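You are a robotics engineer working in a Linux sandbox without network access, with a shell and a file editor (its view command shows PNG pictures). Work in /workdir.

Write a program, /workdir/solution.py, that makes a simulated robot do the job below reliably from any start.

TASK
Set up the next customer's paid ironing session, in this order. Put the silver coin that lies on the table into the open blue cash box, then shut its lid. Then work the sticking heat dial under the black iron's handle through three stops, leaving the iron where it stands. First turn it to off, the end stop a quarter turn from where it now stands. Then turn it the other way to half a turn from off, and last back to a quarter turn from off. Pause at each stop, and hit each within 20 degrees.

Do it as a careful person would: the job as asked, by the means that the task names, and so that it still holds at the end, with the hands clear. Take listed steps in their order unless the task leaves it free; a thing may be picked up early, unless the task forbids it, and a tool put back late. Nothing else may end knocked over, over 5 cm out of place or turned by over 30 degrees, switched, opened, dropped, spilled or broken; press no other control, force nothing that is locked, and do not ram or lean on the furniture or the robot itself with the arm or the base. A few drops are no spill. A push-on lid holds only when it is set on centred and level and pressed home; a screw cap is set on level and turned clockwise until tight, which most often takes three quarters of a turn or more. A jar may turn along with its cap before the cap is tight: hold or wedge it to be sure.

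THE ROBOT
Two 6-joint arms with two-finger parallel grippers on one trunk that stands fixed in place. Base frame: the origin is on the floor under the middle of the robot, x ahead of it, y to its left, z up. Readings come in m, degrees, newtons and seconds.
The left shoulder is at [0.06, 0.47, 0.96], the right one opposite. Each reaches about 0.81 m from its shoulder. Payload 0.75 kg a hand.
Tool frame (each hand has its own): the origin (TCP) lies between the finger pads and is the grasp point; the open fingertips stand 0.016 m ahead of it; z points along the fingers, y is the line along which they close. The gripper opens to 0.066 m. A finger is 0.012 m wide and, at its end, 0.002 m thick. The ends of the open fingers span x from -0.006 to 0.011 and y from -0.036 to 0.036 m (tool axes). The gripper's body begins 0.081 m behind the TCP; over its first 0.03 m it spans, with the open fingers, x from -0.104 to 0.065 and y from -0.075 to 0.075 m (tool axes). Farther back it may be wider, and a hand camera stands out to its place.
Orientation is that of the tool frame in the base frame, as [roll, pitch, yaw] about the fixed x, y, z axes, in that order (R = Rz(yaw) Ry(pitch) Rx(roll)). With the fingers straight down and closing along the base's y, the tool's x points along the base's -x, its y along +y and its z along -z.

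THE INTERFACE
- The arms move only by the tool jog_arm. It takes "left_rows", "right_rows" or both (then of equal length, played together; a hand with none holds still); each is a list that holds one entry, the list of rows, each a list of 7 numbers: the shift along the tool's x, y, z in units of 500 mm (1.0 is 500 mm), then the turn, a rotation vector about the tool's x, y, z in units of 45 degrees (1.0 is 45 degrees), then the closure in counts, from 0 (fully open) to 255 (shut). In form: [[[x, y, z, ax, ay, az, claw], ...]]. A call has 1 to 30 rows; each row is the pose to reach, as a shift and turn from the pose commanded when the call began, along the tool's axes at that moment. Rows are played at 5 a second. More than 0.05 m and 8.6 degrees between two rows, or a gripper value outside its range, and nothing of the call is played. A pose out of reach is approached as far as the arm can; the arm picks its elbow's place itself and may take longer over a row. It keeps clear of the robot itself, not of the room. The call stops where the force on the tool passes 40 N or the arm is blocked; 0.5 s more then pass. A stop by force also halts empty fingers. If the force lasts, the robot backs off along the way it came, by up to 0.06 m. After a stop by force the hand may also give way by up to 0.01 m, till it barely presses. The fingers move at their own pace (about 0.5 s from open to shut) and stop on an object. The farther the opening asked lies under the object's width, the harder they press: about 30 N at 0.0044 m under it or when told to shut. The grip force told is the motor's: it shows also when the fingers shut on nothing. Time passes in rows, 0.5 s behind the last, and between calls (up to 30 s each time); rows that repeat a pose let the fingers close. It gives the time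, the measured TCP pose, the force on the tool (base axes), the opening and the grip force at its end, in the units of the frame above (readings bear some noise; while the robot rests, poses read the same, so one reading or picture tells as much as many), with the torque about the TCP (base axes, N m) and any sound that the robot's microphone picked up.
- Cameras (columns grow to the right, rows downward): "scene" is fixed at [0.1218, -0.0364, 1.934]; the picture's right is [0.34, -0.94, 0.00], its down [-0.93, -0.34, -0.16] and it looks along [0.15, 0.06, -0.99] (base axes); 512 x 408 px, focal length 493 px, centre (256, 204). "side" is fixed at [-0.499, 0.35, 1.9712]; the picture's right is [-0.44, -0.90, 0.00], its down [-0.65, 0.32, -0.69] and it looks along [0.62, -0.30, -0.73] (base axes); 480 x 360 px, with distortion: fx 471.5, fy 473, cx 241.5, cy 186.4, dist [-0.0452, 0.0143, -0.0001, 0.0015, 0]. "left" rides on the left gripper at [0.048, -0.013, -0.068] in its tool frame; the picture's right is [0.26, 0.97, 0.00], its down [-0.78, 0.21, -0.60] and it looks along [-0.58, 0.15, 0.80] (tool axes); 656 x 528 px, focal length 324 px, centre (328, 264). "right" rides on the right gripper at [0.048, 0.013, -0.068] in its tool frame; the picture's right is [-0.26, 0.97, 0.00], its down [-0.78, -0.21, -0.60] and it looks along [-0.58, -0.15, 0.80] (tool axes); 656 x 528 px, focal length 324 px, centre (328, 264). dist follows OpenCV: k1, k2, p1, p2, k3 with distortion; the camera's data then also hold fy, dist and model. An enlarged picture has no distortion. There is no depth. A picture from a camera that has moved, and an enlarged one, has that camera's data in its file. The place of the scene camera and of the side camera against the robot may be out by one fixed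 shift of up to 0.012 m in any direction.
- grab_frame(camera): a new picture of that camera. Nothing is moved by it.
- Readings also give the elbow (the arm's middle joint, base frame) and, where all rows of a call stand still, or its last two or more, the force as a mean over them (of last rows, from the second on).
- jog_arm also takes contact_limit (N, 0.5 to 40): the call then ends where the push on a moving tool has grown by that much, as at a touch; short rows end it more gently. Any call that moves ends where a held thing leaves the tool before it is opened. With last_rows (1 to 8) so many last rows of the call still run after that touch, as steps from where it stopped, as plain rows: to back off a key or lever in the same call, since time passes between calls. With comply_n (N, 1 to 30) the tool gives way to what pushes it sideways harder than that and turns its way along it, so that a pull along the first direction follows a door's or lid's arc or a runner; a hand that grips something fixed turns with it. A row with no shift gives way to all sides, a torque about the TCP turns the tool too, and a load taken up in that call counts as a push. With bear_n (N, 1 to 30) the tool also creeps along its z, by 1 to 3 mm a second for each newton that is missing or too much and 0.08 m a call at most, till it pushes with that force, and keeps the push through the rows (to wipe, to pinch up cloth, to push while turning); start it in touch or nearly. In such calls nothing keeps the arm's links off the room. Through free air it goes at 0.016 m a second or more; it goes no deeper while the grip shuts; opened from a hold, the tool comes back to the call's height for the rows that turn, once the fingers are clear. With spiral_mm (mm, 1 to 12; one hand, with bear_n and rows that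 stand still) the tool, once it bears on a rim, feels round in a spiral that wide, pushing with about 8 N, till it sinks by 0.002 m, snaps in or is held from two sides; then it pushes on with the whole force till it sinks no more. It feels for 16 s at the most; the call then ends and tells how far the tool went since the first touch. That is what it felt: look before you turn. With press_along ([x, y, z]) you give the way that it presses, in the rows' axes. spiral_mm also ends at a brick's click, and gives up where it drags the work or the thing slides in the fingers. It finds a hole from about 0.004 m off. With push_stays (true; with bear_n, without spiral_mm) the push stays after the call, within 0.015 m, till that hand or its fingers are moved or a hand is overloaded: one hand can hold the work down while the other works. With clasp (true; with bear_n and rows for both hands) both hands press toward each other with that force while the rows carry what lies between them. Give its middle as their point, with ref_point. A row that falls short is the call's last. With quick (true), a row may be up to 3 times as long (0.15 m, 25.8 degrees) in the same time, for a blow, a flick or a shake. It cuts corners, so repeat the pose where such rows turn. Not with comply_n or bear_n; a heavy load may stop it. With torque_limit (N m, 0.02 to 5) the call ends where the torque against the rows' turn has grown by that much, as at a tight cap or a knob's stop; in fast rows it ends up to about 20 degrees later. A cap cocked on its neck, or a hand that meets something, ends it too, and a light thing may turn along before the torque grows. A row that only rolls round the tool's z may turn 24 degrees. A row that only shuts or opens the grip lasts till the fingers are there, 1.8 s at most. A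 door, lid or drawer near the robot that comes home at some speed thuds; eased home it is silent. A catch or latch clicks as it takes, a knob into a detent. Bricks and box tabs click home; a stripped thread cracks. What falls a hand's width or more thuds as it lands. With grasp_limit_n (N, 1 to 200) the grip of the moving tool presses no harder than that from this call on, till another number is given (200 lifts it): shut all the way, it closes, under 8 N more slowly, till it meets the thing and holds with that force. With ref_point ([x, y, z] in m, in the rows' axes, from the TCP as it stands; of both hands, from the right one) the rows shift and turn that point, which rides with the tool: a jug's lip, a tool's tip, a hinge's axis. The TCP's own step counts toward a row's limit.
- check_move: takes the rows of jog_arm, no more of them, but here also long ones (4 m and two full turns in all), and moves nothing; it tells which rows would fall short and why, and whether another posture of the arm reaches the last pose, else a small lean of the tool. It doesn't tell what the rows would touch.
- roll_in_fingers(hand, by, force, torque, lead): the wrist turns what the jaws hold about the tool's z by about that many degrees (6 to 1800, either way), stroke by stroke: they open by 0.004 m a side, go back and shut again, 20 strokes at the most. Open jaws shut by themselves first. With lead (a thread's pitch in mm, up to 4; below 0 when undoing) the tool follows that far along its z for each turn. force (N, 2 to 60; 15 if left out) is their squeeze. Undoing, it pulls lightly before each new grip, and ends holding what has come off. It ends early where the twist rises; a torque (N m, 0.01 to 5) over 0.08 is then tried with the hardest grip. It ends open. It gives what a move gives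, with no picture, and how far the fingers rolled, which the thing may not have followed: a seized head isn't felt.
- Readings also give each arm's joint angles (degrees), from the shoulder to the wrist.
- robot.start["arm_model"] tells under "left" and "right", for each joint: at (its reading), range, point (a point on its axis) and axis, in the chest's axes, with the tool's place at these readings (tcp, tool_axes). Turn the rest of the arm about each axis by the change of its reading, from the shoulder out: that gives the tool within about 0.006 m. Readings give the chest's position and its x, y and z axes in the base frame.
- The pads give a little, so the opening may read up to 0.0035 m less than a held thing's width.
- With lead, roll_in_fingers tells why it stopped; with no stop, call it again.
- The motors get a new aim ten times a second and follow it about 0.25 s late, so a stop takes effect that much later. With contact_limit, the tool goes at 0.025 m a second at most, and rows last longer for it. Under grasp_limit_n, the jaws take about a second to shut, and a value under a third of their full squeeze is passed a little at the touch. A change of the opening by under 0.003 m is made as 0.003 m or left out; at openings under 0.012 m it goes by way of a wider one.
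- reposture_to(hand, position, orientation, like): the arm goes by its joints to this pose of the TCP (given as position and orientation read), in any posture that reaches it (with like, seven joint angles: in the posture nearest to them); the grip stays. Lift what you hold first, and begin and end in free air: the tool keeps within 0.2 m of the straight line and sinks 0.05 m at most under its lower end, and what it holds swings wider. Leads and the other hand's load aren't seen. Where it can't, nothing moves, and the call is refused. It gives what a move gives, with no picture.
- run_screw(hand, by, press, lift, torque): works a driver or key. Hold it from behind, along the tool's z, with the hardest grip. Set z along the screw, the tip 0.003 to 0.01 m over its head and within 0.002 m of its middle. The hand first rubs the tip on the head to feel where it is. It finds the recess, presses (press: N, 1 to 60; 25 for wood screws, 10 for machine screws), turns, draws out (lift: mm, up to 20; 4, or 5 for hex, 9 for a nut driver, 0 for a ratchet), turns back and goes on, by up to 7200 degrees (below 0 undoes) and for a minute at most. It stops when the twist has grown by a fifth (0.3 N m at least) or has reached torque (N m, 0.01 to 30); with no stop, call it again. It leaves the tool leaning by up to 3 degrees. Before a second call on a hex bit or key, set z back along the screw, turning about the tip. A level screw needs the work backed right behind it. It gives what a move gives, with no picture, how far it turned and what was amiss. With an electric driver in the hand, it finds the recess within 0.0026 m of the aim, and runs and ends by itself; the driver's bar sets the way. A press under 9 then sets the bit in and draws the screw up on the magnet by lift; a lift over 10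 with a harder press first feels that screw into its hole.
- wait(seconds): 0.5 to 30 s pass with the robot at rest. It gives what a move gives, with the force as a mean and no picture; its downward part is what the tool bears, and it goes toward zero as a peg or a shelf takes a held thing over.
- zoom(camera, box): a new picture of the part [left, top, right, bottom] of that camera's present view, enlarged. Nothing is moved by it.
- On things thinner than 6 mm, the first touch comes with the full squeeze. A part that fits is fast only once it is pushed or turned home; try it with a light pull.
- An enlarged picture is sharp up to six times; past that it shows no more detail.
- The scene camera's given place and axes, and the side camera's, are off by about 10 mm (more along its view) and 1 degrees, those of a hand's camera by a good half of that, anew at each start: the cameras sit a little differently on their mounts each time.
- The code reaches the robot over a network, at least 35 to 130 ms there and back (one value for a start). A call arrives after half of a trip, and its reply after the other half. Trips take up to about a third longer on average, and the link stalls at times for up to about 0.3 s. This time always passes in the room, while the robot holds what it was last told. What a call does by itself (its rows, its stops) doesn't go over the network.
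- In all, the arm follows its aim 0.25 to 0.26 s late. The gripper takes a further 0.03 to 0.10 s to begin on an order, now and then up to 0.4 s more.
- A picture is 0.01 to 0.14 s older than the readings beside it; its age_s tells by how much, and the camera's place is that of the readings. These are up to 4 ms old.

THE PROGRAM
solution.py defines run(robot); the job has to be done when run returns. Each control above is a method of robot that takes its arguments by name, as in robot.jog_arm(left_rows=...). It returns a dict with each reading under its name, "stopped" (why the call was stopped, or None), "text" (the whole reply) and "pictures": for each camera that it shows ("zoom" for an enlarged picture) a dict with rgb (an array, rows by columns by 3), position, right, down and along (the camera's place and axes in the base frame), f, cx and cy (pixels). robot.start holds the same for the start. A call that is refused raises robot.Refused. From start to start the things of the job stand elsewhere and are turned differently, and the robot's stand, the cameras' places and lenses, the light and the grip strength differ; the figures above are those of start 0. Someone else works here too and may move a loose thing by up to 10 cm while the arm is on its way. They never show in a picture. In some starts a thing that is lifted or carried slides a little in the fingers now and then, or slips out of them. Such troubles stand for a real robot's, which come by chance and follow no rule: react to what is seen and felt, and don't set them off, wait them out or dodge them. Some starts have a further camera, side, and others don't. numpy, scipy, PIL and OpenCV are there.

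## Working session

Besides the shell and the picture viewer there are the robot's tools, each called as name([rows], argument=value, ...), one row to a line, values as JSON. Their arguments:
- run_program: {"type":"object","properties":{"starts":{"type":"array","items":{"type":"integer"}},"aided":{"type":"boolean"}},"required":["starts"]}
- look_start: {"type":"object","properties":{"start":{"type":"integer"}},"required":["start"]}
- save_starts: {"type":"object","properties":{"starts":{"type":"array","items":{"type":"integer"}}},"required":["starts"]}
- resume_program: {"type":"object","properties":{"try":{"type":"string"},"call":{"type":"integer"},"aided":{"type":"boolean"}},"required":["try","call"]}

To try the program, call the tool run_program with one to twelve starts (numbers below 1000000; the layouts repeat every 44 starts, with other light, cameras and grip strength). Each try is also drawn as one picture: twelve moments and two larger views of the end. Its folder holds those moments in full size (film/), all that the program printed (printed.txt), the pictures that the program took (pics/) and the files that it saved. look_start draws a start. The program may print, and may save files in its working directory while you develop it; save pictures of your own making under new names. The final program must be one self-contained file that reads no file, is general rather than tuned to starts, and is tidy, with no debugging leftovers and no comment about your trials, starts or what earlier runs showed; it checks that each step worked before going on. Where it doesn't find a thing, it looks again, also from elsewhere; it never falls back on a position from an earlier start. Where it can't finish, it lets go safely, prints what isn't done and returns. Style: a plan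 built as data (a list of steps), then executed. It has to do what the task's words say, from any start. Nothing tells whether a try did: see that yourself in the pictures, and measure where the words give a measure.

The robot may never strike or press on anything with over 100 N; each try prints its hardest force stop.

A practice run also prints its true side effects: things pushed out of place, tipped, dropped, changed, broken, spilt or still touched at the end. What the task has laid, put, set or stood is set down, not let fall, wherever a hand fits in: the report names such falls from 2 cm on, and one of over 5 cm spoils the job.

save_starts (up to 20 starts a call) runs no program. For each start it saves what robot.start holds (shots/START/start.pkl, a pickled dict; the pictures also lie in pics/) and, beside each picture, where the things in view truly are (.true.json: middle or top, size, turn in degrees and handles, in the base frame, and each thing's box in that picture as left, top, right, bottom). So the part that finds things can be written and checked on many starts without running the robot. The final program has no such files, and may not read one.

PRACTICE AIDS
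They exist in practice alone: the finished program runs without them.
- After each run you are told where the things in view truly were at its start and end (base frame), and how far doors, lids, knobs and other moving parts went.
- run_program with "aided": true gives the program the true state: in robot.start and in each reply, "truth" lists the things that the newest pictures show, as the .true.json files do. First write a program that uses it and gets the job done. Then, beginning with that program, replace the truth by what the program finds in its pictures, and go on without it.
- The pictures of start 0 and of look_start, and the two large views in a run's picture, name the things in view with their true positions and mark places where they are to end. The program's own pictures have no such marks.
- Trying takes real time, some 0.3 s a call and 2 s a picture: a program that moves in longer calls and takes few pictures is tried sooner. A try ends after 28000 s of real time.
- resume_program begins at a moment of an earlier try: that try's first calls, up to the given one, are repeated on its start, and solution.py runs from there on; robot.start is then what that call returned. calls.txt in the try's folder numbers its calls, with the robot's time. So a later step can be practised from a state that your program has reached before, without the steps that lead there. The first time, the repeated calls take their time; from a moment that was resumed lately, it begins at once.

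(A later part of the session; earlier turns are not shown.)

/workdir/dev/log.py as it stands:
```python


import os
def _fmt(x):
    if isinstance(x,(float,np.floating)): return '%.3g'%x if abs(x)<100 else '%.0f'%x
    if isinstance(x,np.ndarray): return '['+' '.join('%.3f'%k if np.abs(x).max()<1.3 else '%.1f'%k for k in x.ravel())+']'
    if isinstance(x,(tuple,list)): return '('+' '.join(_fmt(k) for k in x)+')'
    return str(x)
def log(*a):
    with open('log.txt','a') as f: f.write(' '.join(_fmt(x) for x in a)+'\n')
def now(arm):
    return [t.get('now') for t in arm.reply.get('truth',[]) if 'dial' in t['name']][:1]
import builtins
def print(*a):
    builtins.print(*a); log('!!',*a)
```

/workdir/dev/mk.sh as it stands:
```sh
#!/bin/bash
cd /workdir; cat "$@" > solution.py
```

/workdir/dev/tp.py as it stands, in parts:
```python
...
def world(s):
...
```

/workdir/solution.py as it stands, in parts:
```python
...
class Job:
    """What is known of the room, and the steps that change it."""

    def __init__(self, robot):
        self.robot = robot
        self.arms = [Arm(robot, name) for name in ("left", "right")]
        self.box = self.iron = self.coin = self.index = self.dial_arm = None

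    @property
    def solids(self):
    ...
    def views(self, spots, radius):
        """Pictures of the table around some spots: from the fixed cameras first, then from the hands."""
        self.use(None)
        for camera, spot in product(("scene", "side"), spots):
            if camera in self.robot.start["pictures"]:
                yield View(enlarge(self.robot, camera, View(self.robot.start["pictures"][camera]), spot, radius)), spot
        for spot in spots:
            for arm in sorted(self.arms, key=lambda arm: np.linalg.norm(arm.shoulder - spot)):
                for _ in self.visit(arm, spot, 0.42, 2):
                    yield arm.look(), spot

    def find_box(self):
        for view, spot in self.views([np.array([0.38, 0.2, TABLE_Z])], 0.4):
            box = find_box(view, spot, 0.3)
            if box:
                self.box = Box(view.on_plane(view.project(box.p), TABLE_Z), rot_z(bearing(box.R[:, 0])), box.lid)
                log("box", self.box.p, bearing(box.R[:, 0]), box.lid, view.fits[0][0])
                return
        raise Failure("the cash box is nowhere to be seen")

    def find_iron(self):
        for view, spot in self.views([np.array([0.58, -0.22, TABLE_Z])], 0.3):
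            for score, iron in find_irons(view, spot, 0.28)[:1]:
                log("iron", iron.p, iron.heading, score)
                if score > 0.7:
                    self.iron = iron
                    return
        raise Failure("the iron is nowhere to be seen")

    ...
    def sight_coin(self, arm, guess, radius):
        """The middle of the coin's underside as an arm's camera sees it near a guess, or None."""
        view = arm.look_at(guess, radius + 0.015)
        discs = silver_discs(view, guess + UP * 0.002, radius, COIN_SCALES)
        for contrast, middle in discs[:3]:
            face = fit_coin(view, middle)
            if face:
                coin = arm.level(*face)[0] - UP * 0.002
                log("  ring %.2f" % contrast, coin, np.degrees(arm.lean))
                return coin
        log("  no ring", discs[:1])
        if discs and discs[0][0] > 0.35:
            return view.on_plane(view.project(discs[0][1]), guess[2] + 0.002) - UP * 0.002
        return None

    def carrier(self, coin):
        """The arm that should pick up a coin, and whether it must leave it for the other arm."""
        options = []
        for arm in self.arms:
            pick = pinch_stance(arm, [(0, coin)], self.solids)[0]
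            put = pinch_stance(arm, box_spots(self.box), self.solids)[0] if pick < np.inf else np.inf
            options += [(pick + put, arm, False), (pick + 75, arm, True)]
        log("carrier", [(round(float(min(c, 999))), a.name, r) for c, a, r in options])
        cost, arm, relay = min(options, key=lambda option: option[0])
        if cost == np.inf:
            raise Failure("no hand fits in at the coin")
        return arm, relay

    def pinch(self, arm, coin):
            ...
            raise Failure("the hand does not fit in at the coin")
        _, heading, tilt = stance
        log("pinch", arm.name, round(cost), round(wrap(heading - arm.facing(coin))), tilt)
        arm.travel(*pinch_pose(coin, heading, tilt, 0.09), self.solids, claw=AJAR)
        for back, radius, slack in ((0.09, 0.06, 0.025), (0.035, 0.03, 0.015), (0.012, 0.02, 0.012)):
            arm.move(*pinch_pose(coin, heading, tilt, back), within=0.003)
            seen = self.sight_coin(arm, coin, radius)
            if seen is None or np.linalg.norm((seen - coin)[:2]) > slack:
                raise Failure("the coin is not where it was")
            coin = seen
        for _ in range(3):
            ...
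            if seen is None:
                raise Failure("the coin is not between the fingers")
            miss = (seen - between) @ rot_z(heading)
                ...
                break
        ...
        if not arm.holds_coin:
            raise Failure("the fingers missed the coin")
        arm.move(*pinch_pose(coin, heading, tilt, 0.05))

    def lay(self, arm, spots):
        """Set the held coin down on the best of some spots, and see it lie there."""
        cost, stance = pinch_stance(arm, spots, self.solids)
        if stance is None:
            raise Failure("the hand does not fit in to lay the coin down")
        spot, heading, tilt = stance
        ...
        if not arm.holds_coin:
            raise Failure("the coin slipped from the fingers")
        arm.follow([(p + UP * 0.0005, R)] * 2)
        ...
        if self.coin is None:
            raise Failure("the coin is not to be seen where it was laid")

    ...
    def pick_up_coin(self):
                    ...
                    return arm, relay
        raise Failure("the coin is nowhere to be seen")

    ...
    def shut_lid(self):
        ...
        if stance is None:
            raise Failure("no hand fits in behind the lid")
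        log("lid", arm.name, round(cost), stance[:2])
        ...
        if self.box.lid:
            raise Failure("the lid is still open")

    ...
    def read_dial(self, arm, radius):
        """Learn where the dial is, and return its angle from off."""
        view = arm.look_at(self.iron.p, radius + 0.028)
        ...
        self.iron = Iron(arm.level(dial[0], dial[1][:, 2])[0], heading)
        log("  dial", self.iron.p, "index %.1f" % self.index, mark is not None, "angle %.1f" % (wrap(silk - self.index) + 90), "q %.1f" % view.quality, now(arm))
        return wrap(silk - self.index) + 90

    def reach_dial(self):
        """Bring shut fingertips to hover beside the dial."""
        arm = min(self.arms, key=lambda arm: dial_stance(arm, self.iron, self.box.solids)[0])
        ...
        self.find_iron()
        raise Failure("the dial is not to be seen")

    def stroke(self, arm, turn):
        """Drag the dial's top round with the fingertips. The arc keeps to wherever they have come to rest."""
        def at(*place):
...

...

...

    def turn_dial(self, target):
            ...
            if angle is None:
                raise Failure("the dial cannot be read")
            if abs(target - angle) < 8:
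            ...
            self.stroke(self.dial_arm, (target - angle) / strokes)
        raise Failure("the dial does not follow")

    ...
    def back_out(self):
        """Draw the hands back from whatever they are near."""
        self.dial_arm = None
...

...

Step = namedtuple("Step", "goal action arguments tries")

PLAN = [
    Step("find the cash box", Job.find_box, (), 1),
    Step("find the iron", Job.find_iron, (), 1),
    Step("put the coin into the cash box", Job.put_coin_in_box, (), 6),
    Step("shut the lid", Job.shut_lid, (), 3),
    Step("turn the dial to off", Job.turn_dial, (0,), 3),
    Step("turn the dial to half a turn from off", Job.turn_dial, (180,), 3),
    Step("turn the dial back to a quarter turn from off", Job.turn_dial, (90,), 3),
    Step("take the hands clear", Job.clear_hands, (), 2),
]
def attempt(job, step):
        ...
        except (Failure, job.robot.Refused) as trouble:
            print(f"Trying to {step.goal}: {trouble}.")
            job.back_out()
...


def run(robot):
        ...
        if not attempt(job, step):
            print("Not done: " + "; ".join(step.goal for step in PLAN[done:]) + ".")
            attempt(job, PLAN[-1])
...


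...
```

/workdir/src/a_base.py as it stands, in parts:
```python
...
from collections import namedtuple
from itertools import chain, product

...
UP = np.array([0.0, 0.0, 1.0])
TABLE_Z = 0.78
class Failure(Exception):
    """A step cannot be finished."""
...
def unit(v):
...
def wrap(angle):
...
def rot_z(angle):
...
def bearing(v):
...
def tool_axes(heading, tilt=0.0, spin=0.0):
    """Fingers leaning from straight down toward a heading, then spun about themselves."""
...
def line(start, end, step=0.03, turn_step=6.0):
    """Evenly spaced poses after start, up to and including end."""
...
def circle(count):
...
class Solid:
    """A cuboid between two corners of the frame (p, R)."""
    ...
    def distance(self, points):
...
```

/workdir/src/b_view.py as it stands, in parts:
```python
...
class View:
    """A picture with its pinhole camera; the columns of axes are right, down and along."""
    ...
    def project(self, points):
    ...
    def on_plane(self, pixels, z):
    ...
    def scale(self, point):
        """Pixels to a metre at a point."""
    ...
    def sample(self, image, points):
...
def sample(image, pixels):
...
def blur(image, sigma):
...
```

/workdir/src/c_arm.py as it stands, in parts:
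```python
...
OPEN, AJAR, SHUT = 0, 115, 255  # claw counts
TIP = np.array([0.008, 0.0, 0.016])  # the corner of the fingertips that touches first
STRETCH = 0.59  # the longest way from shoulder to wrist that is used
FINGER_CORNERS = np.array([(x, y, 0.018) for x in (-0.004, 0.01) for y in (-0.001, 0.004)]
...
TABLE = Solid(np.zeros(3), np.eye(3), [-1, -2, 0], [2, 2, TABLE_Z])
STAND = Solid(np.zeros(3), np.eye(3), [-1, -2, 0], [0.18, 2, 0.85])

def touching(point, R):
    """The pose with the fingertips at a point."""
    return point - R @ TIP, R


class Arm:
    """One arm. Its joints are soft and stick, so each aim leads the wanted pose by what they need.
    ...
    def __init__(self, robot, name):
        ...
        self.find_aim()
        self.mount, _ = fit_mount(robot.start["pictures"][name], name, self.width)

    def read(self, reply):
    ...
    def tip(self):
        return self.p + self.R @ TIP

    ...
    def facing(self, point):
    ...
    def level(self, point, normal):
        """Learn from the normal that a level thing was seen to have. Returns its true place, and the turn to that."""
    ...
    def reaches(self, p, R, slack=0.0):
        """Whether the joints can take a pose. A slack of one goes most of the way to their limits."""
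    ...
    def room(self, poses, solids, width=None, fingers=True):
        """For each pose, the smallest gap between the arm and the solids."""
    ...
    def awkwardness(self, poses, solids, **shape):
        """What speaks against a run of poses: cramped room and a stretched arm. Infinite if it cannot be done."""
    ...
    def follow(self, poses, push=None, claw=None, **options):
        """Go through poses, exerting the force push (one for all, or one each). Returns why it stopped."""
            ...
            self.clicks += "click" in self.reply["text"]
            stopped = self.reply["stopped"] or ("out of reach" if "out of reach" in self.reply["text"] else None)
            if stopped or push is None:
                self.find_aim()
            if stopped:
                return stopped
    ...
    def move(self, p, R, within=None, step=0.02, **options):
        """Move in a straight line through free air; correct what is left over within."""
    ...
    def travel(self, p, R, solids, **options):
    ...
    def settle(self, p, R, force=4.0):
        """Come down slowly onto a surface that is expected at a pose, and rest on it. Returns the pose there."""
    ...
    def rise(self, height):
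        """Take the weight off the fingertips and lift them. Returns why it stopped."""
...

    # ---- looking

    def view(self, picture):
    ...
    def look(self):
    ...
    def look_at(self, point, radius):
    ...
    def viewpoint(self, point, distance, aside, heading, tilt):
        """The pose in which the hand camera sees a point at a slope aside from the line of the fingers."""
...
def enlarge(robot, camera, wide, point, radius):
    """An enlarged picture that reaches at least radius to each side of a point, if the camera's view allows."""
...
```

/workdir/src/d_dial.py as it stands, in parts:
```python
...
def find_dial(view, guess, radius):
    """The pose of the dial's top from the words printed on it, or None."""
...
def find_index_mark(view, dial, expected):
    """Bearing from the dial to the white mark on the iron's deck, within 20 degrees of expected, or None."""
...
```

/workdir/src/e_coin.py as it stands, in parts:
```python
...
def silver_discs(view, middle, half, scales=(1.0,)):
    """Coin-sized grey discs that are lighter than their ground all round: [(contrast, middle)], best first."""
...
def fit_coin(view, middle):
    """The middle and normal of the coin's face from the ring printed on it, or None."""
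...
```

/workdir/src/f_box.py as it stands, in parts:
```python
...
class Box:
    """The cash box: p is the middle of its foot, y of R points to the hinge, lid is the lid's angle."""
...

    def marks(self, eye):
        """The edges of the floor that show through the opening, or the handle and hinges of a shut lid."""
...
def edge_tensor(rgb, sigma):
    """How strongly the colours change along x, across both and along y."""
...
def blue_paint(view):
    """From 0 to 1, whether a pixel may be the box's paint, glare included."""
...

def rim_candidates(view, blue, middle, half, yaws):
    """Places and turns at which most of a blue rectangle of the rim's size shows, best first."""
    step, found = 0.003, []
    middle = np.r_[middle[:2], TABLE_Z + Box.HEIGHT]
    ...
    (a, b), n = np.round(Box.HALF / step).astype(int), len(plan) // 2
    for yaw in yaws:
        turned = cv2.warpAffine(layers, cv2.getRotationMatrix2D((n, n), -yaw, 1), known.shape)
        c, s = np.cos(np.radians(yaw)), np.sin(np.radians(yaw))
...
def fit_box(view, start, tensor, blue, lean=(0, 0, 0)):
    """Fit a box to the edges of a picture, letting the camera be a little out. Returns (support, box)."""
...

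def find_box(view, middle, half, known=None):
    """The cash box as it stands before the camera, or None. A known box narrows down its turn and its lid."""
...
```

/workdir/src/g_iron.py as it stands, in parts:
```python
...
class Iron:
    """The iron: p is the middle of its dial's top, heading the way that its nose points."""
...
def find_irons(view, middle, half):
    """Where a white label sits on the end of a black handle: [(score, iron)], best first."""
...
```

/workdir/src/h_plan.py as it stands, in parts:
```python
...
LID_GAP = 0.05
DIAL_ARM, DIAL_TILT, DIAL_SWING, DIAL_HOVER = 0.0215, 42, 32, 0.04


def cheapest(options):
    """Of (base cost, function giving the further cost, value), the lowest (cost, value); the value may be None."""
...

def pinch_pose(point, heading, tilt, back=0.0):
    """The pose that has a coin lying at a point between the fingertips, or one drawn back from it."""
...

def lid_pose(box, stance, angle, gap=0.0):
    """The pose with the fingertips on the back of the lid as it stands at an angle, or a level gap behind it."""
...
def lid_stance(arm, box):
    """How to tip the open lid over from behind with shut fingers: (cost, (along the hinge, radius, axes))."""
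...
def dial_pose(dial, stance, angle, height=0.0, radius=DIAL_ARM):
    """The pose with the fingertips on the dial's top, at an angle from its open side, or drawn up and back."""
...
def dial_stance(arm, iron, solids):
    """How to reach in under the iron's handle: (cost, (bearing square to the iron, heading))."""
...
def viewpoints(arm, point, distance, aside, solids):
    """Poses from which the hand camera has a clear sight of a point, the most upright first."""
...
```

```bash
cd /workdir && python - <<'E'
s=open('src/c_arm.py').read()
s=s.replace("TIP = np.array([0.008, 0.0, 0.016])  # the corner of the fingertips that touches first\n","")
s=s.replace('''def touching(point, R):
    """The pose with the fingertips at a point."""
    return point - R @ TIP, R
''','''def fingertip(R):
    """From the TCP to the part of the fingertips that a level surface meets."""
    return R @ [0.003 - 0.0055 * np.tanh(2.7 * R[2, 0]), 0, 0.016]


def touching(point, R, back=0.0):
    """The pose with the fingertips at a point, or lifted off it and drawn back along the fingers."""
    return point - fingertip(R) + UP * min(back, 0.008) - R[:, 2] * max(back - 0.008, 0), R
''')
s=s.replace("return self.p + self.R @ TIP","return self.p + fingertip(self.R)")
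open('src/c_arm.py','w').write(s)

s=open('src/h_plan.py').read()
old=s[s.index("def pinch_pose"):s.index("def lid_pose")]
new='''def reach_in(arm, point, R, solids, width):
    """What speaks against bringing the fingertips down onto a point."""
    pose = touching(point, R)
    if not arm.reaches(*pose) or arm.room([pose], [TABLE, STAND], fingers=False)[0] < 0.018:
        return np.inf
    return arm.awkwardness([touching(point, R, back) for back in (0, 0.03, 0.06, 0.09)], solids, width=width)


def pinch_stance(arm, spots, solids):
    """Of spots (cost, point), the best one to pinch or lay a coin at: (cost, (point, axes))."""
    cost, best = cheapest((cost + max(tilt, -1.5 * tilt) + abs(offset) / 6,
                           lambda o: reach_in(arm, o[0], tool_axes(*o[1:]), solids, 0.037),
                           (point, arm.facing(point) + offset, tilt))
                          for cost, point in spots for offset in range(-160, 161, 10) for tilt in range(-35, 41, 5))
    return cost, best and (best[0], tool_axes(*best[1:]))


def touch_stance(arm, points, solids):
    """How shut fingers best touch all of some points: (cost, axes)."""
    return cheapest((tilt + (abs(offset) + abs(spin)) / 6, lambda R: max(reach_in(arm, p, R, solids, 0) for p in points),
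                     tool_axes(arm.facing(points[0]) + offset, tilt, spin))
                    for offset in range(-75, 76, 15) for tilt in range(0, 57, 8) for spin in range(-150, 151, 30))


def box_spots(box, taken=()):
    """Places on the box's floor that are free of other coins; those near the middle cost least."""
    spots = [(np.hypot(x, y) * 200, box.p + box.R @ [x, y, Box.FLOOR])
             for x in np.linspace(-0.075, 0.075, 7) for y in np.linspace(-0.04, 0.04, 5)]
    return [(cost, p) for cost, p in spots if all(np.linalg.norm((p - q)[:2]) > 0.04 for q in taken)]


def table_spots(box):
    """Places on the table between the arms that are well away from the box."""
    spots = [np.array([x, y, TABLE_Z]) for x in (0.29, 0.35, 0.41) for y in np.arange(-0.18, 0.13, 0.05)]
    return [p for p in spots if box.body.distance(p) > 0.05]


'''
open('src/h_plan.py','w').write(s.replace(old,new))
E
cd dev; cat > td.py <<'E'
from tp import *
for s in [int(k) for k in sys.argv[1:]]:
    box,C=world(s); t=time.time(); o=''
    for a in arms:
        c,R=touch_stance(a,[C],box.solids)
        o+=' %s touch %.0f'%(a.name,c)
        if R is not None: o+=' tilt %.0f off %.0f room %.0f'%(np.degrees(np.arccos(-R[2,2])),wrap(bearing(R[:,2])-a.facing(C)),1e3*a.room([touching(C,R)],box.solids,width=0)[0])
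    print(s,o,'%.1fs'%(time.time()-t))
E
python td.py 1 22 24 26 35
```

```text
1  left touch inf right touch 50 tilt 40 off 30 room 44 0.6s
22  left touch 65 tilt 24 off 75 room 26 right touch 40 tilt 24 off -15 room 33 0.7s
24  left touch inf right touch 48 tilt 40 off -15 room 44 0.7s
26  left touch inf right touch 40 tilt 32 off 15 room 42 0.7s
35  left touch inf right touch 82 tilt 48 off 45 room 35 0.6s
```

```bash
cd /workdir && python - <<'E'
s=open('src/f_box.py').read()
old=s[s.index("def rim_candidates"):s.index("    step, found = 0.003")]
s=s.replace("def rim_candidates(view, blue, middle, half, yaws):","def rim_candidates(view, blue, middle, half):").replace("    for yaw in yaws:\n","    for yaw in range(0, 180, 3):\n")
old=s[s.index("def find_box"):]
new='''def box_layers(view, middle):
    return edge_tensor(view.rgb, max(0.0008 * view.scale(middle), 0.8)) * view.free[..., None], blue_paint(view)


def find_box(view, middle, half, known=None):
    """The cash box as it stands before the camera, or None. A box seen earlier tells a shut one's hinge side."""
    tensor, blue = box_layers(view, middle)
    guesses = [Box(known.p, known.R, lid) for lid in (0, Box.LID_OPEN)] if known else []
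    for (rim, yaw), turn, lid in product(rim_candidates(view, blue, middle, half), (0, 180), (0, Box.LID_OPEN)):
        p, R = rim if lid else view.on_plane(view.project(rim), rim[2] + Box.LID_DEPTH / 2), rot_z(yaw + turn)
        if lid or known is None or R[:, 1] @ known.R[:, 1] > 0:
            guesses.append(Box(np.r_[p[:2], TABLE_Z], R, lid))
    fits = sorted(((*fit_box(view, guess, tensor, blue), guess) for guess in guesses), key=lambda fit: -fit[0])
    fits += [(*fit_box(view, guess, tensor, blue, lean), guess) for *_, guess in fits[:2] for lean in 1.2 * circle(4)]
    view.fits = sorted(fits, key=lambda fit: -fit[0])
    support, box, _ = max(fits, key=lambda fit: fit[0], default=(0, None, None))
    return box if box and support > (32 if box.lid else 20) else None


def copper_on_floor(view, box):
    """Points of the box's floor that show copper instead of paint."""
    floor = box.p + np.array(list(product(np.arange(-0.11, 0.111, 0.005), np.arange(-0.07, 0.071, 0.005), [Box.FLOOR]))) @ box.R.T
    red, _, blue = view.sample(blur(view.rgb, 2), floor).T
    return floor[red > 1.5 * blue + 15]
'''
s=s.replace(old,new)
s=s.replace('''    def marks(self, eye):''','''    def holds(self, point):
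        return self.body.distance(np.r_[point[:2], self.body.middle[2]]) < 0

    def marks(self, eye):''')
open('src/f_box.py','w').write(s)
s=open('src/h_plan.py').read()
s=s.replace('''def box_spots(box, taken=()):
    """Places on the box's floor that are free of other coins; those near the middle cost least."""
    spots = [(np.hypot(x, y) * 200, box.p + box.R @ [x, y, Box.FLOOR])
             for x in np.linspace(-0.075, 0.075, 7) for y in np.linspace(-0.04, 0.04, 5)]
    return [(cost, p) for cost, p in spots if all(np.linalg.norm((p - q)[:2]) > 0.04 for q in taken)]
''','''def box_spots(box, taken):
    """Places on the box's floor away from those taken (in the box's frame); those near the middle cost least."""
    return [(np.hypot(x, y) * 200, box.p + box.R @ [x, y, Box.FLOOR])
            for x in np.linspace(-0.075, 0.075, 7) for y in np.linspace(-0.04, 0.04, 5)
            if all(np.hypot(x - u, y - v) > 0.03 for u, v, _ in taken)]
''')
open('src/h_plan.py','w').write(s)
s=open('src/f_box.py').read()
s=s.replace('''    """Points of the box's floor that show copper instead of paint."""
    floor = box.p + np.array(list(product(np.arange(-0.11, 0.111, 0.005), np.arange(-0.07, 0.071, 0.005), [Box.FLOOR]))) @ box.R.T
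    red, _, blue = view.sample(blur(view.rgb, 2), floor).T
''','''    """Points of the box's floor, in its own frame, that show copper instead of paint."""
    floor = np.array(list(product(np.arange(-0.1, 0.101, 0.008), np.arange(-0.064, 0.065, 0.008), [Box.FLOOR])))
    red, _, blue = view.sample(blur(view.rgb, 2), box.p + floor @ box.R.T).T
''')
open('src/f_box.py','w').write(s)
E
cat > src/i_job.py <<'E'


# ---------------------------------------------------------------- the job

BOX_AREA, IRON_AREA = np.array([0.38, 0.2, TABLE_Z]), np.array([0.58, -0.22, TABLE_Z])
COIN_AREAS = [np.array([0.37, y, TABLE_Z]) for y in (-0.13, 0.15)]
COIN_SCALES = (0.8, 0.87, 0.93, 1, 1.07, 1.15, 1.24)
RELAY_COST, DRAG_COST = 50, 75


def unknown_up_to(z):
    return [Solid(np.zeros(3), np.eye(3), [0.18, -1, 0], [1, 1, z])]


def check(stopped, arm):
    if stopped:
        raise Failure(f"the {arm.name} arm was stopped: {stopped}")


class Job:
    """What is known of the room, and the steps that change it."""

    def __init__(self, robot):
        self.robot = robot
        self.arms = [Arm(robot, name) for name in ("left", "right")]
        self.box = self.iron = self.coin = self.index = self.dial_arm = self.stance = None
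        self.measured_by, self.copper, self.latched = None, [], False

    @property
    def solids(self):
        return (self.box.solids if self.box else unknown_up_to(1.0)) + (self.iron.solids if self.iron else unknown_up_to(0.89))

    def other(self, arm):
        return self.arms[arm is self.arms[0]]

    # ---- making room and looking

    def park(self, arm):
        p = arm.shoulder * [0, 1.2, 0] + [0.25, 0, 1.17]
        if np.linalg.norm(arm.p - p) > 0.03:
            arm.travel(p, tool_axes(arm.facing(p)), self.solids)

    def visit(self, arm, point, distance, aside):
        """Go to two places from which an arm's camera sees a point, one for each turn of the loop."""
        self.park(self.other(arm))
        visited = []
        for p, R in viewpoints(arm, point, distance, aside, self.solids):
            if len(visited) < 2 and all(np.linalg.norm(p - q) > 0.3 * distance for q in visited):
                visited.append(p)
                arm.travel(p, R, self.solids, claw=OPEN)
                yield

    def views(self, spots, radius):
        """Pictures of the table around some spots: from the fixed cameras first, then from the hands."""
        for arm in self.arms:
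            self.park(arm)
        for camera, spot in product(("scene", "side"), spots):
            if camera in self.robot.start["pictures"]:
                yield View(enlarge(self.robot, camera, View(self.robot.start["pictures"][camera]), spot, radius)), spot
        for spot in spots:
            for arm in sorted(self.arms, key=lambda arm: np.linalg.norm(arm.shoulder - spot)):
                for _ in self.visit(arm, spot, 0.44, 0.4):
                    yield arm.look(), spot

    def find_box(self):
        for view, spot in self.views([BOX_AREA], 0.4):
            box = find_box(view, spot, 0.3, self.box)
            dump("scenebox", view, self, None)
            if box:
                self.box = Box(view.on_plane(view.project(box.p), TABLE_Z), rot_z(bearing(box.R[:, 0])), box.lid)
                self.measured_by = None
                log("box", self.box.p, bearing(box.R[:, 0]), box.lid, view.fits[0][0])
                return
        raise Failure("the cash box is nowhere to be seen")

    def find_iron(self):
        for view, spot in self.views([IRON_AREA], 0.3):
            for score, iron in find_irons(view, spot, 0.28)[:1]:
                log("iron", iron.p, iron.heading, score)
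                if score > 0.7:
                    self.iron = iron
                    return
        raise Failure("the iron is nowhere to be seen")

    def inspect_box(self, arm):
        """Measure the box with an arm's own camera, so that it is known as that arm reaches it."""
        for _ in self.visit(arm, self.box.p + self.box.R @ [0, 0.02, 0.06], 0.36, 0.42):
            view = arm.look()
            box = find_box(view, self.box.p, 0.15, self.box)
            dump("inspect", view, self, arm)
            log("inspect", arm.name, box and (bearing(box.R[:, 0]), box.lid), [round(f[0]) for f in view.fits[:3]])
            if box:
                p, turn = arm.level(box.p, box.R[:, 2])
                self.box = Box(np.r_[p[:2], TABLE_Z], rot_z(bearing(turn @ box.R[:, 0])), box.lid)
                self.measured_by, self.copper = arm, copper_on_floor(view, box) if box.lid else []
                log("  box", self.box.p, np.degrees(arm.lean), len(self.copper))
                return True
        return False

    # ---- the coin

    def coin_guesses(self):
        """Where the coin was last seen, then whatever looks like it on the table."""
        if self.coin is not None:
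            yield self.coin
            self.find_box()
        for view, spot in self.views(COIN_AREAS, 0.2):
            for contrast, middle in silver_discs(view, spot + UP * 0.002, 0.24)[:2]:
                if contrast > 0.22 and 0.19 < middle[0] < 0.6:
                    log("candidate", contrast, middle)
                    yield np.r_[middle[:2], TABLE_Z]

    def sight_coin(self, arm, guess, radius):
        """The middle of the coin's underside as an arm's camera sees it near a guess, or None."""
        view = arm.look_at(guess, radius + 0.015)
        discs = silver_discs(view, guess + UP * 0.002, radius, COIN_SCALES)
        for contrast, middle in discs[:3] if view.scale(guess) > 2500 else ():
            face = fit_coin(view, middle)
            if face:
                coin = arm.level(*face)[0] - UP * 0.002
                log("  ring %.2f" % contrast, coin, np.degrees(arm.lean))
                return coin
        log("  no ring", discs[:1])
        if discs and discs[0][0] > 0.3:
            return view.on_plane(view.project(discs[0][1]), guess[2] + 0.002) - UP * 0.002
        return None

    def put_cost(self, arm):
        return pinch_stance(arm, box_spots(self.box, self.copper), self.solids)[0]

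    def best_arm(self, coin):
        def cost(arm):
            take = pinch_stance(arm, [(0, coin)], self.solids)[0]
            if take > DRAG_COST:
                take = min(take, DRAG_COST + touch_stance(arm, [coin], self.solids)[0] / 2)
            log("  cost", arm.name, take, puts[arm])
            return take + min(puts[arm], puts[self.other(arm)] + RELAY_COST)

        puts = {arm: self.put_cost(arm) for arm in self.arms}
        return min(self.arms, key=cost)

    def locate_coin(self):
        """Find the coin with the camera of the arm that is best placed for it. Returns that arm."""
        for guess in self.coin_guesses():
            arm = self.best_arm(guess)
            self.inspect_box(arm)
            for _ in self.visit(arm, guess, 0.25, 0.27):
                self.coin = self.sight_coin(arm, guess, 0.13)
                if self.coin is not None:
                    shift = (self.coin - guess) * [1, 1, 0]
                    if self.measured_by is not arm and np.linalg.norm(shift) < 0.05:
                        self.box, self.measured_by = Box(self.box.p + shift, self.box.R, self.box.lid), arm
                    return arm
        raise Failure("the coin is nowhere to be seen")

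    def approach_coin(self, arm, R, claw):
        """Bring the fingertips to just above the coin, looking at it on the way."""
        arm.travel(*touching(self.coin, R, 0.09), self.solids, claw=claw)
        for back, radius, slack in ((0.09, 0.06, 0.025), (0.035, 0.03, 0.015), (0.012, 0.02, 0.012))[:2 if claw == SHUT else 3]:
            arm.move(*touching(self.coin, R, back), within=0.003)
            seen = self.sight_coin(arm, self.coin, radius)
            if seen is None or np.linalg.norm((seen - self.coin)[:2]) > slack:
                raise Failure("the coin is not where it was")
            self.coin = seen

    def drag(self, arm):
        """Draw the coin out of a cramped place under the shut fingertips."""
        spots = [(np.linalg.norm(p - self.coin) * 200, p) for p in table_spots(self.box)]
        _, target = pinch_stance(arm, spots, self.solids)
        way = unit((target[0] - self.coin) * [1, 1, 0]) * 0.08 if target else np.zeros(3)
        cost, R = touch_stance(arm, [self.coin + way * share for share in (0, 0.5, 1)], self.solids)
        if R is None:
            raise Failure("no hand fits in at the coin")
        log("drag", arm.name, cost, way)
        self.approach_coin(arm, R, SHUT)
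        arm.move(*touching(self.coin, R, 0.008), within=0.002, step=0.008)
        p, _ = arm.settle(*touching(self.coin + UP * 0.002, R))
        self.coin = self.coin + way
        check(arm.follow(line((p, R), (p + way, R), 0.004), push=-UP * 3), arm)
        arm.withdraw()

    def pinch(self, arm, R):
        """Take the coin by its rim, with the fingertips resting on the table beside it."""
        self.approach_coin(arm, R, AJAR)
        ahead, aim = np.cross(R[:, 1], UP), self.coin
        for _ in range(4):
            arm.move(*touching(aim, R, 0.006), within=0.0012, step=0.005)
            p, _ = arm.settle(*touching(aim, R))
            seen = self.sight_coin(arm, arm.tip, 0.02)
            if seen is None:
                raise Failure("the coin is not between the fingers")
            miss = seen - arm.tip
            log("  miss", miss @ ahead * 1000, miss @ R[:, 1] * 1000)
            if abs(miss @ ahead) < (0.0013 if abs(R[2, 0]) > 0.25 else 0.002) and abs(miss @ R[:, 1]) < 0.005:
                break
            aim = np.r_[(aim + seen + miss)[:2] / 2, arm.tip[2]]
            arm.rise(0.006)
        else:
            raise Failure("the fingers do not come to rest beside the coin")
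        check(arm.follow([(p - UP * 0.001, R)] * 2, push=-UP * 4, claw=SHUT), arm)
        arm.rise(0.012)
        log("  width", arm.width)
        if not arm.holds_coin:
            raise Failure("the fingers missed the coin")
        arm.move(*touching(aim, R, 0.05))

    def lay(self, arm, spots):
        """Set the held coin down on the best of some spots, and see it lie there."""
        cost, stance = pinch_stance(arm, spots, self.solids)
        if stance is None:
            raise Failure("the hand does not fit in to lay the coin down")
        spot, R = stance
        log("lay", arm.name, round(cost), spot)
        arm.travel(*touching(spot, R, 0.09), self.solids)
        if self.box.holds(spot):
            dump("over", arm.look(), self, arm)
        for back in (0.05, 0.018):
            arm.move(*touching(spot, R, back), step=0.015)
            log("  w", arm.width)
        p, _ = arm.settle(*touching(spot, R), force=2.5)
        log("  rests", (p - touching(spot, R)[0])[2] * 1000, arm.width)
        self.coin = spot
        if not arm.holds_coin:
            raise Failure("the coin slipped from the fingers")
        arm.follow([(p + UP * 0.0005, R)] * 2)
        arm.follow([(p + UP * 0.001, R)] * 3, claw=AJAR)
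        arm.withdraw()
        self.coin = self.sight_coin(arm, spot, 0.035)
        if self.coin is None:
            raise Failure("the coin is not to be seen where it was laid")

    def put_down(self):
        """Lay the coin on the table if a hand still holds it."""
        for arm in self.arms:
            if arm.holds_coin:
                self.lay(arm, [(np.linalg.norm(p - arm.p) * 100, p) for p in table_spots(self.box)])

    def put_coin_in_box(self):
        self.put_down()
        for _ in range(5):
            arm = self.locate_coin()
            cost, stance = pinch_stance(arm, [(0, self.coin)], self.solids)
            log("pinch", arm.name, cost, stance and np.degrees(np.arcsin(-stance[1][2, 0])))
            if cost > DRAG_COST and self.box.holds(self.coin):
                return
            if cost > DRAG_COST:
                self.drag(arm)
                continue
            self.pinch(arm, stance[1])
            if self.put_cost(arm) < self.put_cost(self.other(arm)) + RELAY_COST:
                self.lay(arm, box_spots(self.box, self.copper))
                return
            costs = [(pinch_stance(self.other(arm), [(0, p)], self.solids)[0], p) for p in table_spots(self.box)]
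            self.lay(arm, costs)
        raise Failure("the coin does not get to the box")

    # ---- the lid

    def measure_box(self, arm):
        if not self.inspect_box(arm):
            self.find_box()
            if not self.inspect_box(arm):
                raise Failure("the hand's camera does not find the cash box")

    def tip_lid(self, arm):
        """Push the open lid from behind until it swings down."""
        box, clicks = self.box, arm.clicks
        cost, stance = lid_stance(arm, box)
        if stance is None:
            raise Failure("no hand fits in behind the lid")
        log("lid", arm.name, round(cost), stance[:2])
        p, R = lid_pose(box, stance, box.lid, LID_GAP)
        arm.travel(p - R[:, 2] * 0.04, R, self.solids, claw=SHUT)
        arm.move(p, R)
        arm.move(*lid_pose(box, stance, box.lid, 0.015), step=0.01)
        for angles in np.arange(box.lid + 4, 53, -2).reshape(4, -1):
            check(arm.follow([lid_pose(box, stance, angle) for angle in angles]), arm)
            log("  ", angles[-1], arm.clicks - clicks)
            if arm.clicks > clicks:
                break
        arm.withdraw()
        self.latched = arm.clicks > clicks

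    def press_lid(self, arm):
        """Press the lowered lid home near its front edge."""
        point, clicks = self.box.p + self.box.R @ [0, -0.05, Box.HEIGHT + Box.LID_TOP], arm.clicks
        _, R = touch_stance(arm, [point], self.iron.solids)
        if R is None:
            raise Failure("no hand reaches the front of the lid")
        arm.travel(*touching(point, R, 0.06), self.solids, claw=SHUT)
        arm.move(*touching(point, R, 0.025), step=0.01)
        p, _ = arm.settle(*touching(point, R))
        for force in (8, 14, 20, 27):
            if arm.clicks > clicks or arm.follow([(p - UP * 0.002, R)] * 3, push=-UP * force):
                break
        arm.withdraw()

    def shut_lid(self):
        arm = min(self.arms, key=lambda arm: lid_stance(arm, Box(self.box.p, self.box.R, Box.LID_OPEN))[0])
        self.measure_box(arm)
        if self.box.lid:
            self.tip_lid(arm)
            self.measure_box(arm)
        if self.box.lid:
            raise Failure("the lid is still open")
        if not self.latched:
            self.press_lid(arm)

    # ---- the dial

    def read_dial(self, arm, radius):
        """Learn where the dial is, and return its angle from off."""
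        view = arm.look_at(self.iron.p, radius + 0.028)
        dial = find_dial(view, self.iron.p, radius)
        if dial is None:
            log("  no dial", view.quality)
            return None
        silk = bearing(dial[1][:, 0])
        mark = find_index_mark(view, dial, silk if self.index is None else self.index)
        self.index = mark if mark is not None else silk if self.index is None else self.index
        heading = min((self.index, self.index + 180), key=lambda h: abs(wrap(h - self.iron.heading)))
        self.iron = Iron(arm.level(dial[0], dial[1][:, 2])[0], heading)
        log("  dial", self.iron.p, "index %.1f" % self.index, mark is not None, "angle %.1f" % (wrap(silk - self.index) + 90), "q %.1f" % view.quality, now(arm))
        return wrap(silk - self.index) + 90

    def reach_dial(self):
        """Bring shut fingertips to hover beside the dial."""
        arm = min(self.arms, key=lambda arm: dial_stance(arm, self.iron, self.box.solids)[0])
        self.park(self.other(arm))
        for distance in (0.22, 0.17, 0.26):
            _, stance = dial_stance(arm, self.iron, self.box.solids)
            if stance is None:
                break
            arm.travel(*arm.viewpoint(self.iron.p, distance, 0.27, stance[1], 30), self.solids, claw=SHUT)
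            if self.read_dial(arm, 0.06) is not None:
                cost, self.stance = dial_stance(arm, self.iron, self.box.solids)
                log("dial", arm.name, round(cost), self.stance, arm.facing(self.iron.p))
                arm.move(*dial_pose(self.iron.p, self.stance, 0, DIAL_HOVER))
                self.dial_arm = arm
                return
        self.find_iron()
        raise Failure("the dial is not to be seen")

    def stroke(self, arm, turn):
        """Drag the dial's top round with the fingertips. The arc keeps to wherever they have come to rest."""
        def at(*place):
            return dial_pose(self.iron.p, self.stance, *place)

        def contact():
            x, y, z = (arm.tip - self.iron.p) @ rot_z(self.stance[0])
            log("    tip", bearing([-x, -y]), z * 1e3, np.hypot(x, y) * 1e3, (arm.force @ rot_z(self.stance[0])).round(), now(arm))
            return bearing([-x, -y]), z, np.hypot(x, y)

        log("   stroke", turn)
        arm.move(*at(-turn / 2, 0.014))
        arm.move(*at(-turn / 2, 0.004), within=0.001, step=0.004)
        contact()
        stopped = arm.follow([at(-turn / 2, z) for z in (0.0025, 0.001, 0, 0, 0)], push=np.outer([0, 0, 0.3, 0.7, 1], -UP * 5))
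        angle, height, radius = contact()
        start, lag = angle, 0
        for goal in start + turn * np.array([0.35, 0.7, 1, 1]):
            if stopped or abs(lag) > 20 or (start + turn - angle) * np.sign(turn) < 4:
                break
            radius += np.clip(DIAL_ARM - radius, -0.0005, 0.0005)
            arc = np.linspace(angle + lag, goal + lag, 5)[[1, 2, 3, 4, 4]]
            stopped = arm.follow([at(a, height - 0.0005, radius) for a in arc], push=-UP * 5)
            angle, height, radius = contact()
            lag = (arc[-1] - angle + lag) / 2
        arm.follow([at(angle, height + z, radius) for z in (0, 0.002, 0.005, 0.009, 0.014)])
        arm.move(*at(0, DIAL_HOVER))

    def turn_dial(self, target):
        if self.dial_arm is None:
            self.reach_dial()
        for _ in range(10):
            angle = self.read_dial(self.dial_arm, 0.022)
            if angle is None:
                raise Failure("the dial cannot be read")
            if abs(target - angle) < 8:
                self.robot.wait(seconds=2.5)
                return
            turn = (target - angle) / DIAL_FOLLOWS
            self.stroke(self.dial_arm, turn / np.ceil(abs(turn) / (2 * DIAL_SWING)))
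        raise Failure("the dial does not follow")

    # ---- ending a step

    def back_out(self):
        """Draw the hands back from whatever they are near."""
        self.dial_arm = None
        for arm in self.arms:
            if arm.room([(arm.p, arm.R)], [*self.solids, TABLE])[0] < 0.03 and arm.p[2] < 1.05:
                arm.withdraw()

    def clear_hands(self):
        self.back_out()
        self.put_down()
        for arm in self.arms:
            self.park(arm)


Step = namedtuple("Step", "goal action arguments tries")

PLAN = [
    Step("find the cash box", Job.find_box, (), 1),
    Step("find the iron", Job.find_iron, (), 1),
    Step("put the coin into the cash box", Job.put_coin_in_box, (), 8),
    Step("shut the lid", Job.shut_lid, (), 3),
    Step("turn the dial to off", Job.turn_dial, (0,), 3),
    Step("turn the dial to half a turn from off", Job.turn_dial, (180,), 3),
    Step("turn the dial back to a quarter turn from off", Job.turn_dial, (90,), 3),
    Step("take the hands clear", Job.clear_hands, (), 2),
]


def attempt(job, step):
    for _ in range(step.tries):
        try:
            step.action(job, *step.arguments)
            return True
        except (Failure, job.robot.Refused) as trouble:
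            print(f"Trying to {step.goal}: {trouble}.")
            job.back_out()
    return False


def run(robot):
    job = Job(robot)
    for done, step in enumerate(PLAN):
        if not attempt(job, step):
            print("Not done: " + "; ".join(step.goal for step in PLAN[done:]) + ".")
            attempt(job, PLAN[-1])
            return
    print("Done.")
E
python - <<'E'
s=open('/workdir/src/c_arm.py').read()
s=s.replace('''    # ---- looking
''','''    def withdraw(self):
        """Lift the fingertips and draw the hand back along them, as far as the arm reaches."""
        poses = [touching(self.tip, self.R, back) for back in (0.001, 0.003, 0.006, 0.012, 0.02, 0.035, 0.05, 0.07, 0.07)]
        self.follow(poses[:4] + [pose for pose in poses[4:] if self.reaches(*pose, 1)])

    # ---- looking
''')
s=s.replace('''            stopped = self.reply["stopped"] or ("out of reach" if "out of reach" in self.reply["text"] else None)
''','''            stopped = self.reply["stopped"] or ("out of reach" if "out of reach" in self.reply["text"] else None)
            if stopped: log("STOP", self.reply["text"][:300].replace("\\n", " | "))
''')
open('/workdir/src/c_arm.py','w').write(s)
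s=open('/workdir/src/h_plan.py').read()
s=s.replace("DIAL_ARM, DIAL_TILT, DIAL_SWING, DIAL_HOVER = 0.0215, 42, 32, 0.04\n","DIAL_ARM, DIAL_TILT, DIAL_SWING, DIAL_HOVER = 0.0213, 42, 35, 0.04\nDIAL_FOLLOWS = 0.9  # the share of the fingertips' arc that the dial turns\n")
open('/workdir/src/h_plan.py','w').write(s)
s=open('/workdir/src/a_base.py').read()
open('/workdir/src/a_base.py','w').write(s.replace("import chain, product","import product"))
E
cat >> dev/log.py <<'E'
import pickle
_n=[0]
def dump(tag,view,job,arm):
    _n[0]+=1; b=job.box
    pickle.dump(dict(picture=view.picture,position=view.position,axes=view.axes,free=view.free.astype(np.uint8),doubt=view.doubt,box=b and (b.p,b.R,b.lid),arm=arm and (arm.name,arm.p,arm.R,arm.width),truth=arm and arm.reply.get('truth')),open('%s_%02d.pkl'%(tag,_n[0]),'wb'))
E
dev/mk.sh src/[a-i]_*.py dev/log.py && python -c "import solution"
```

```text
(no output)
```

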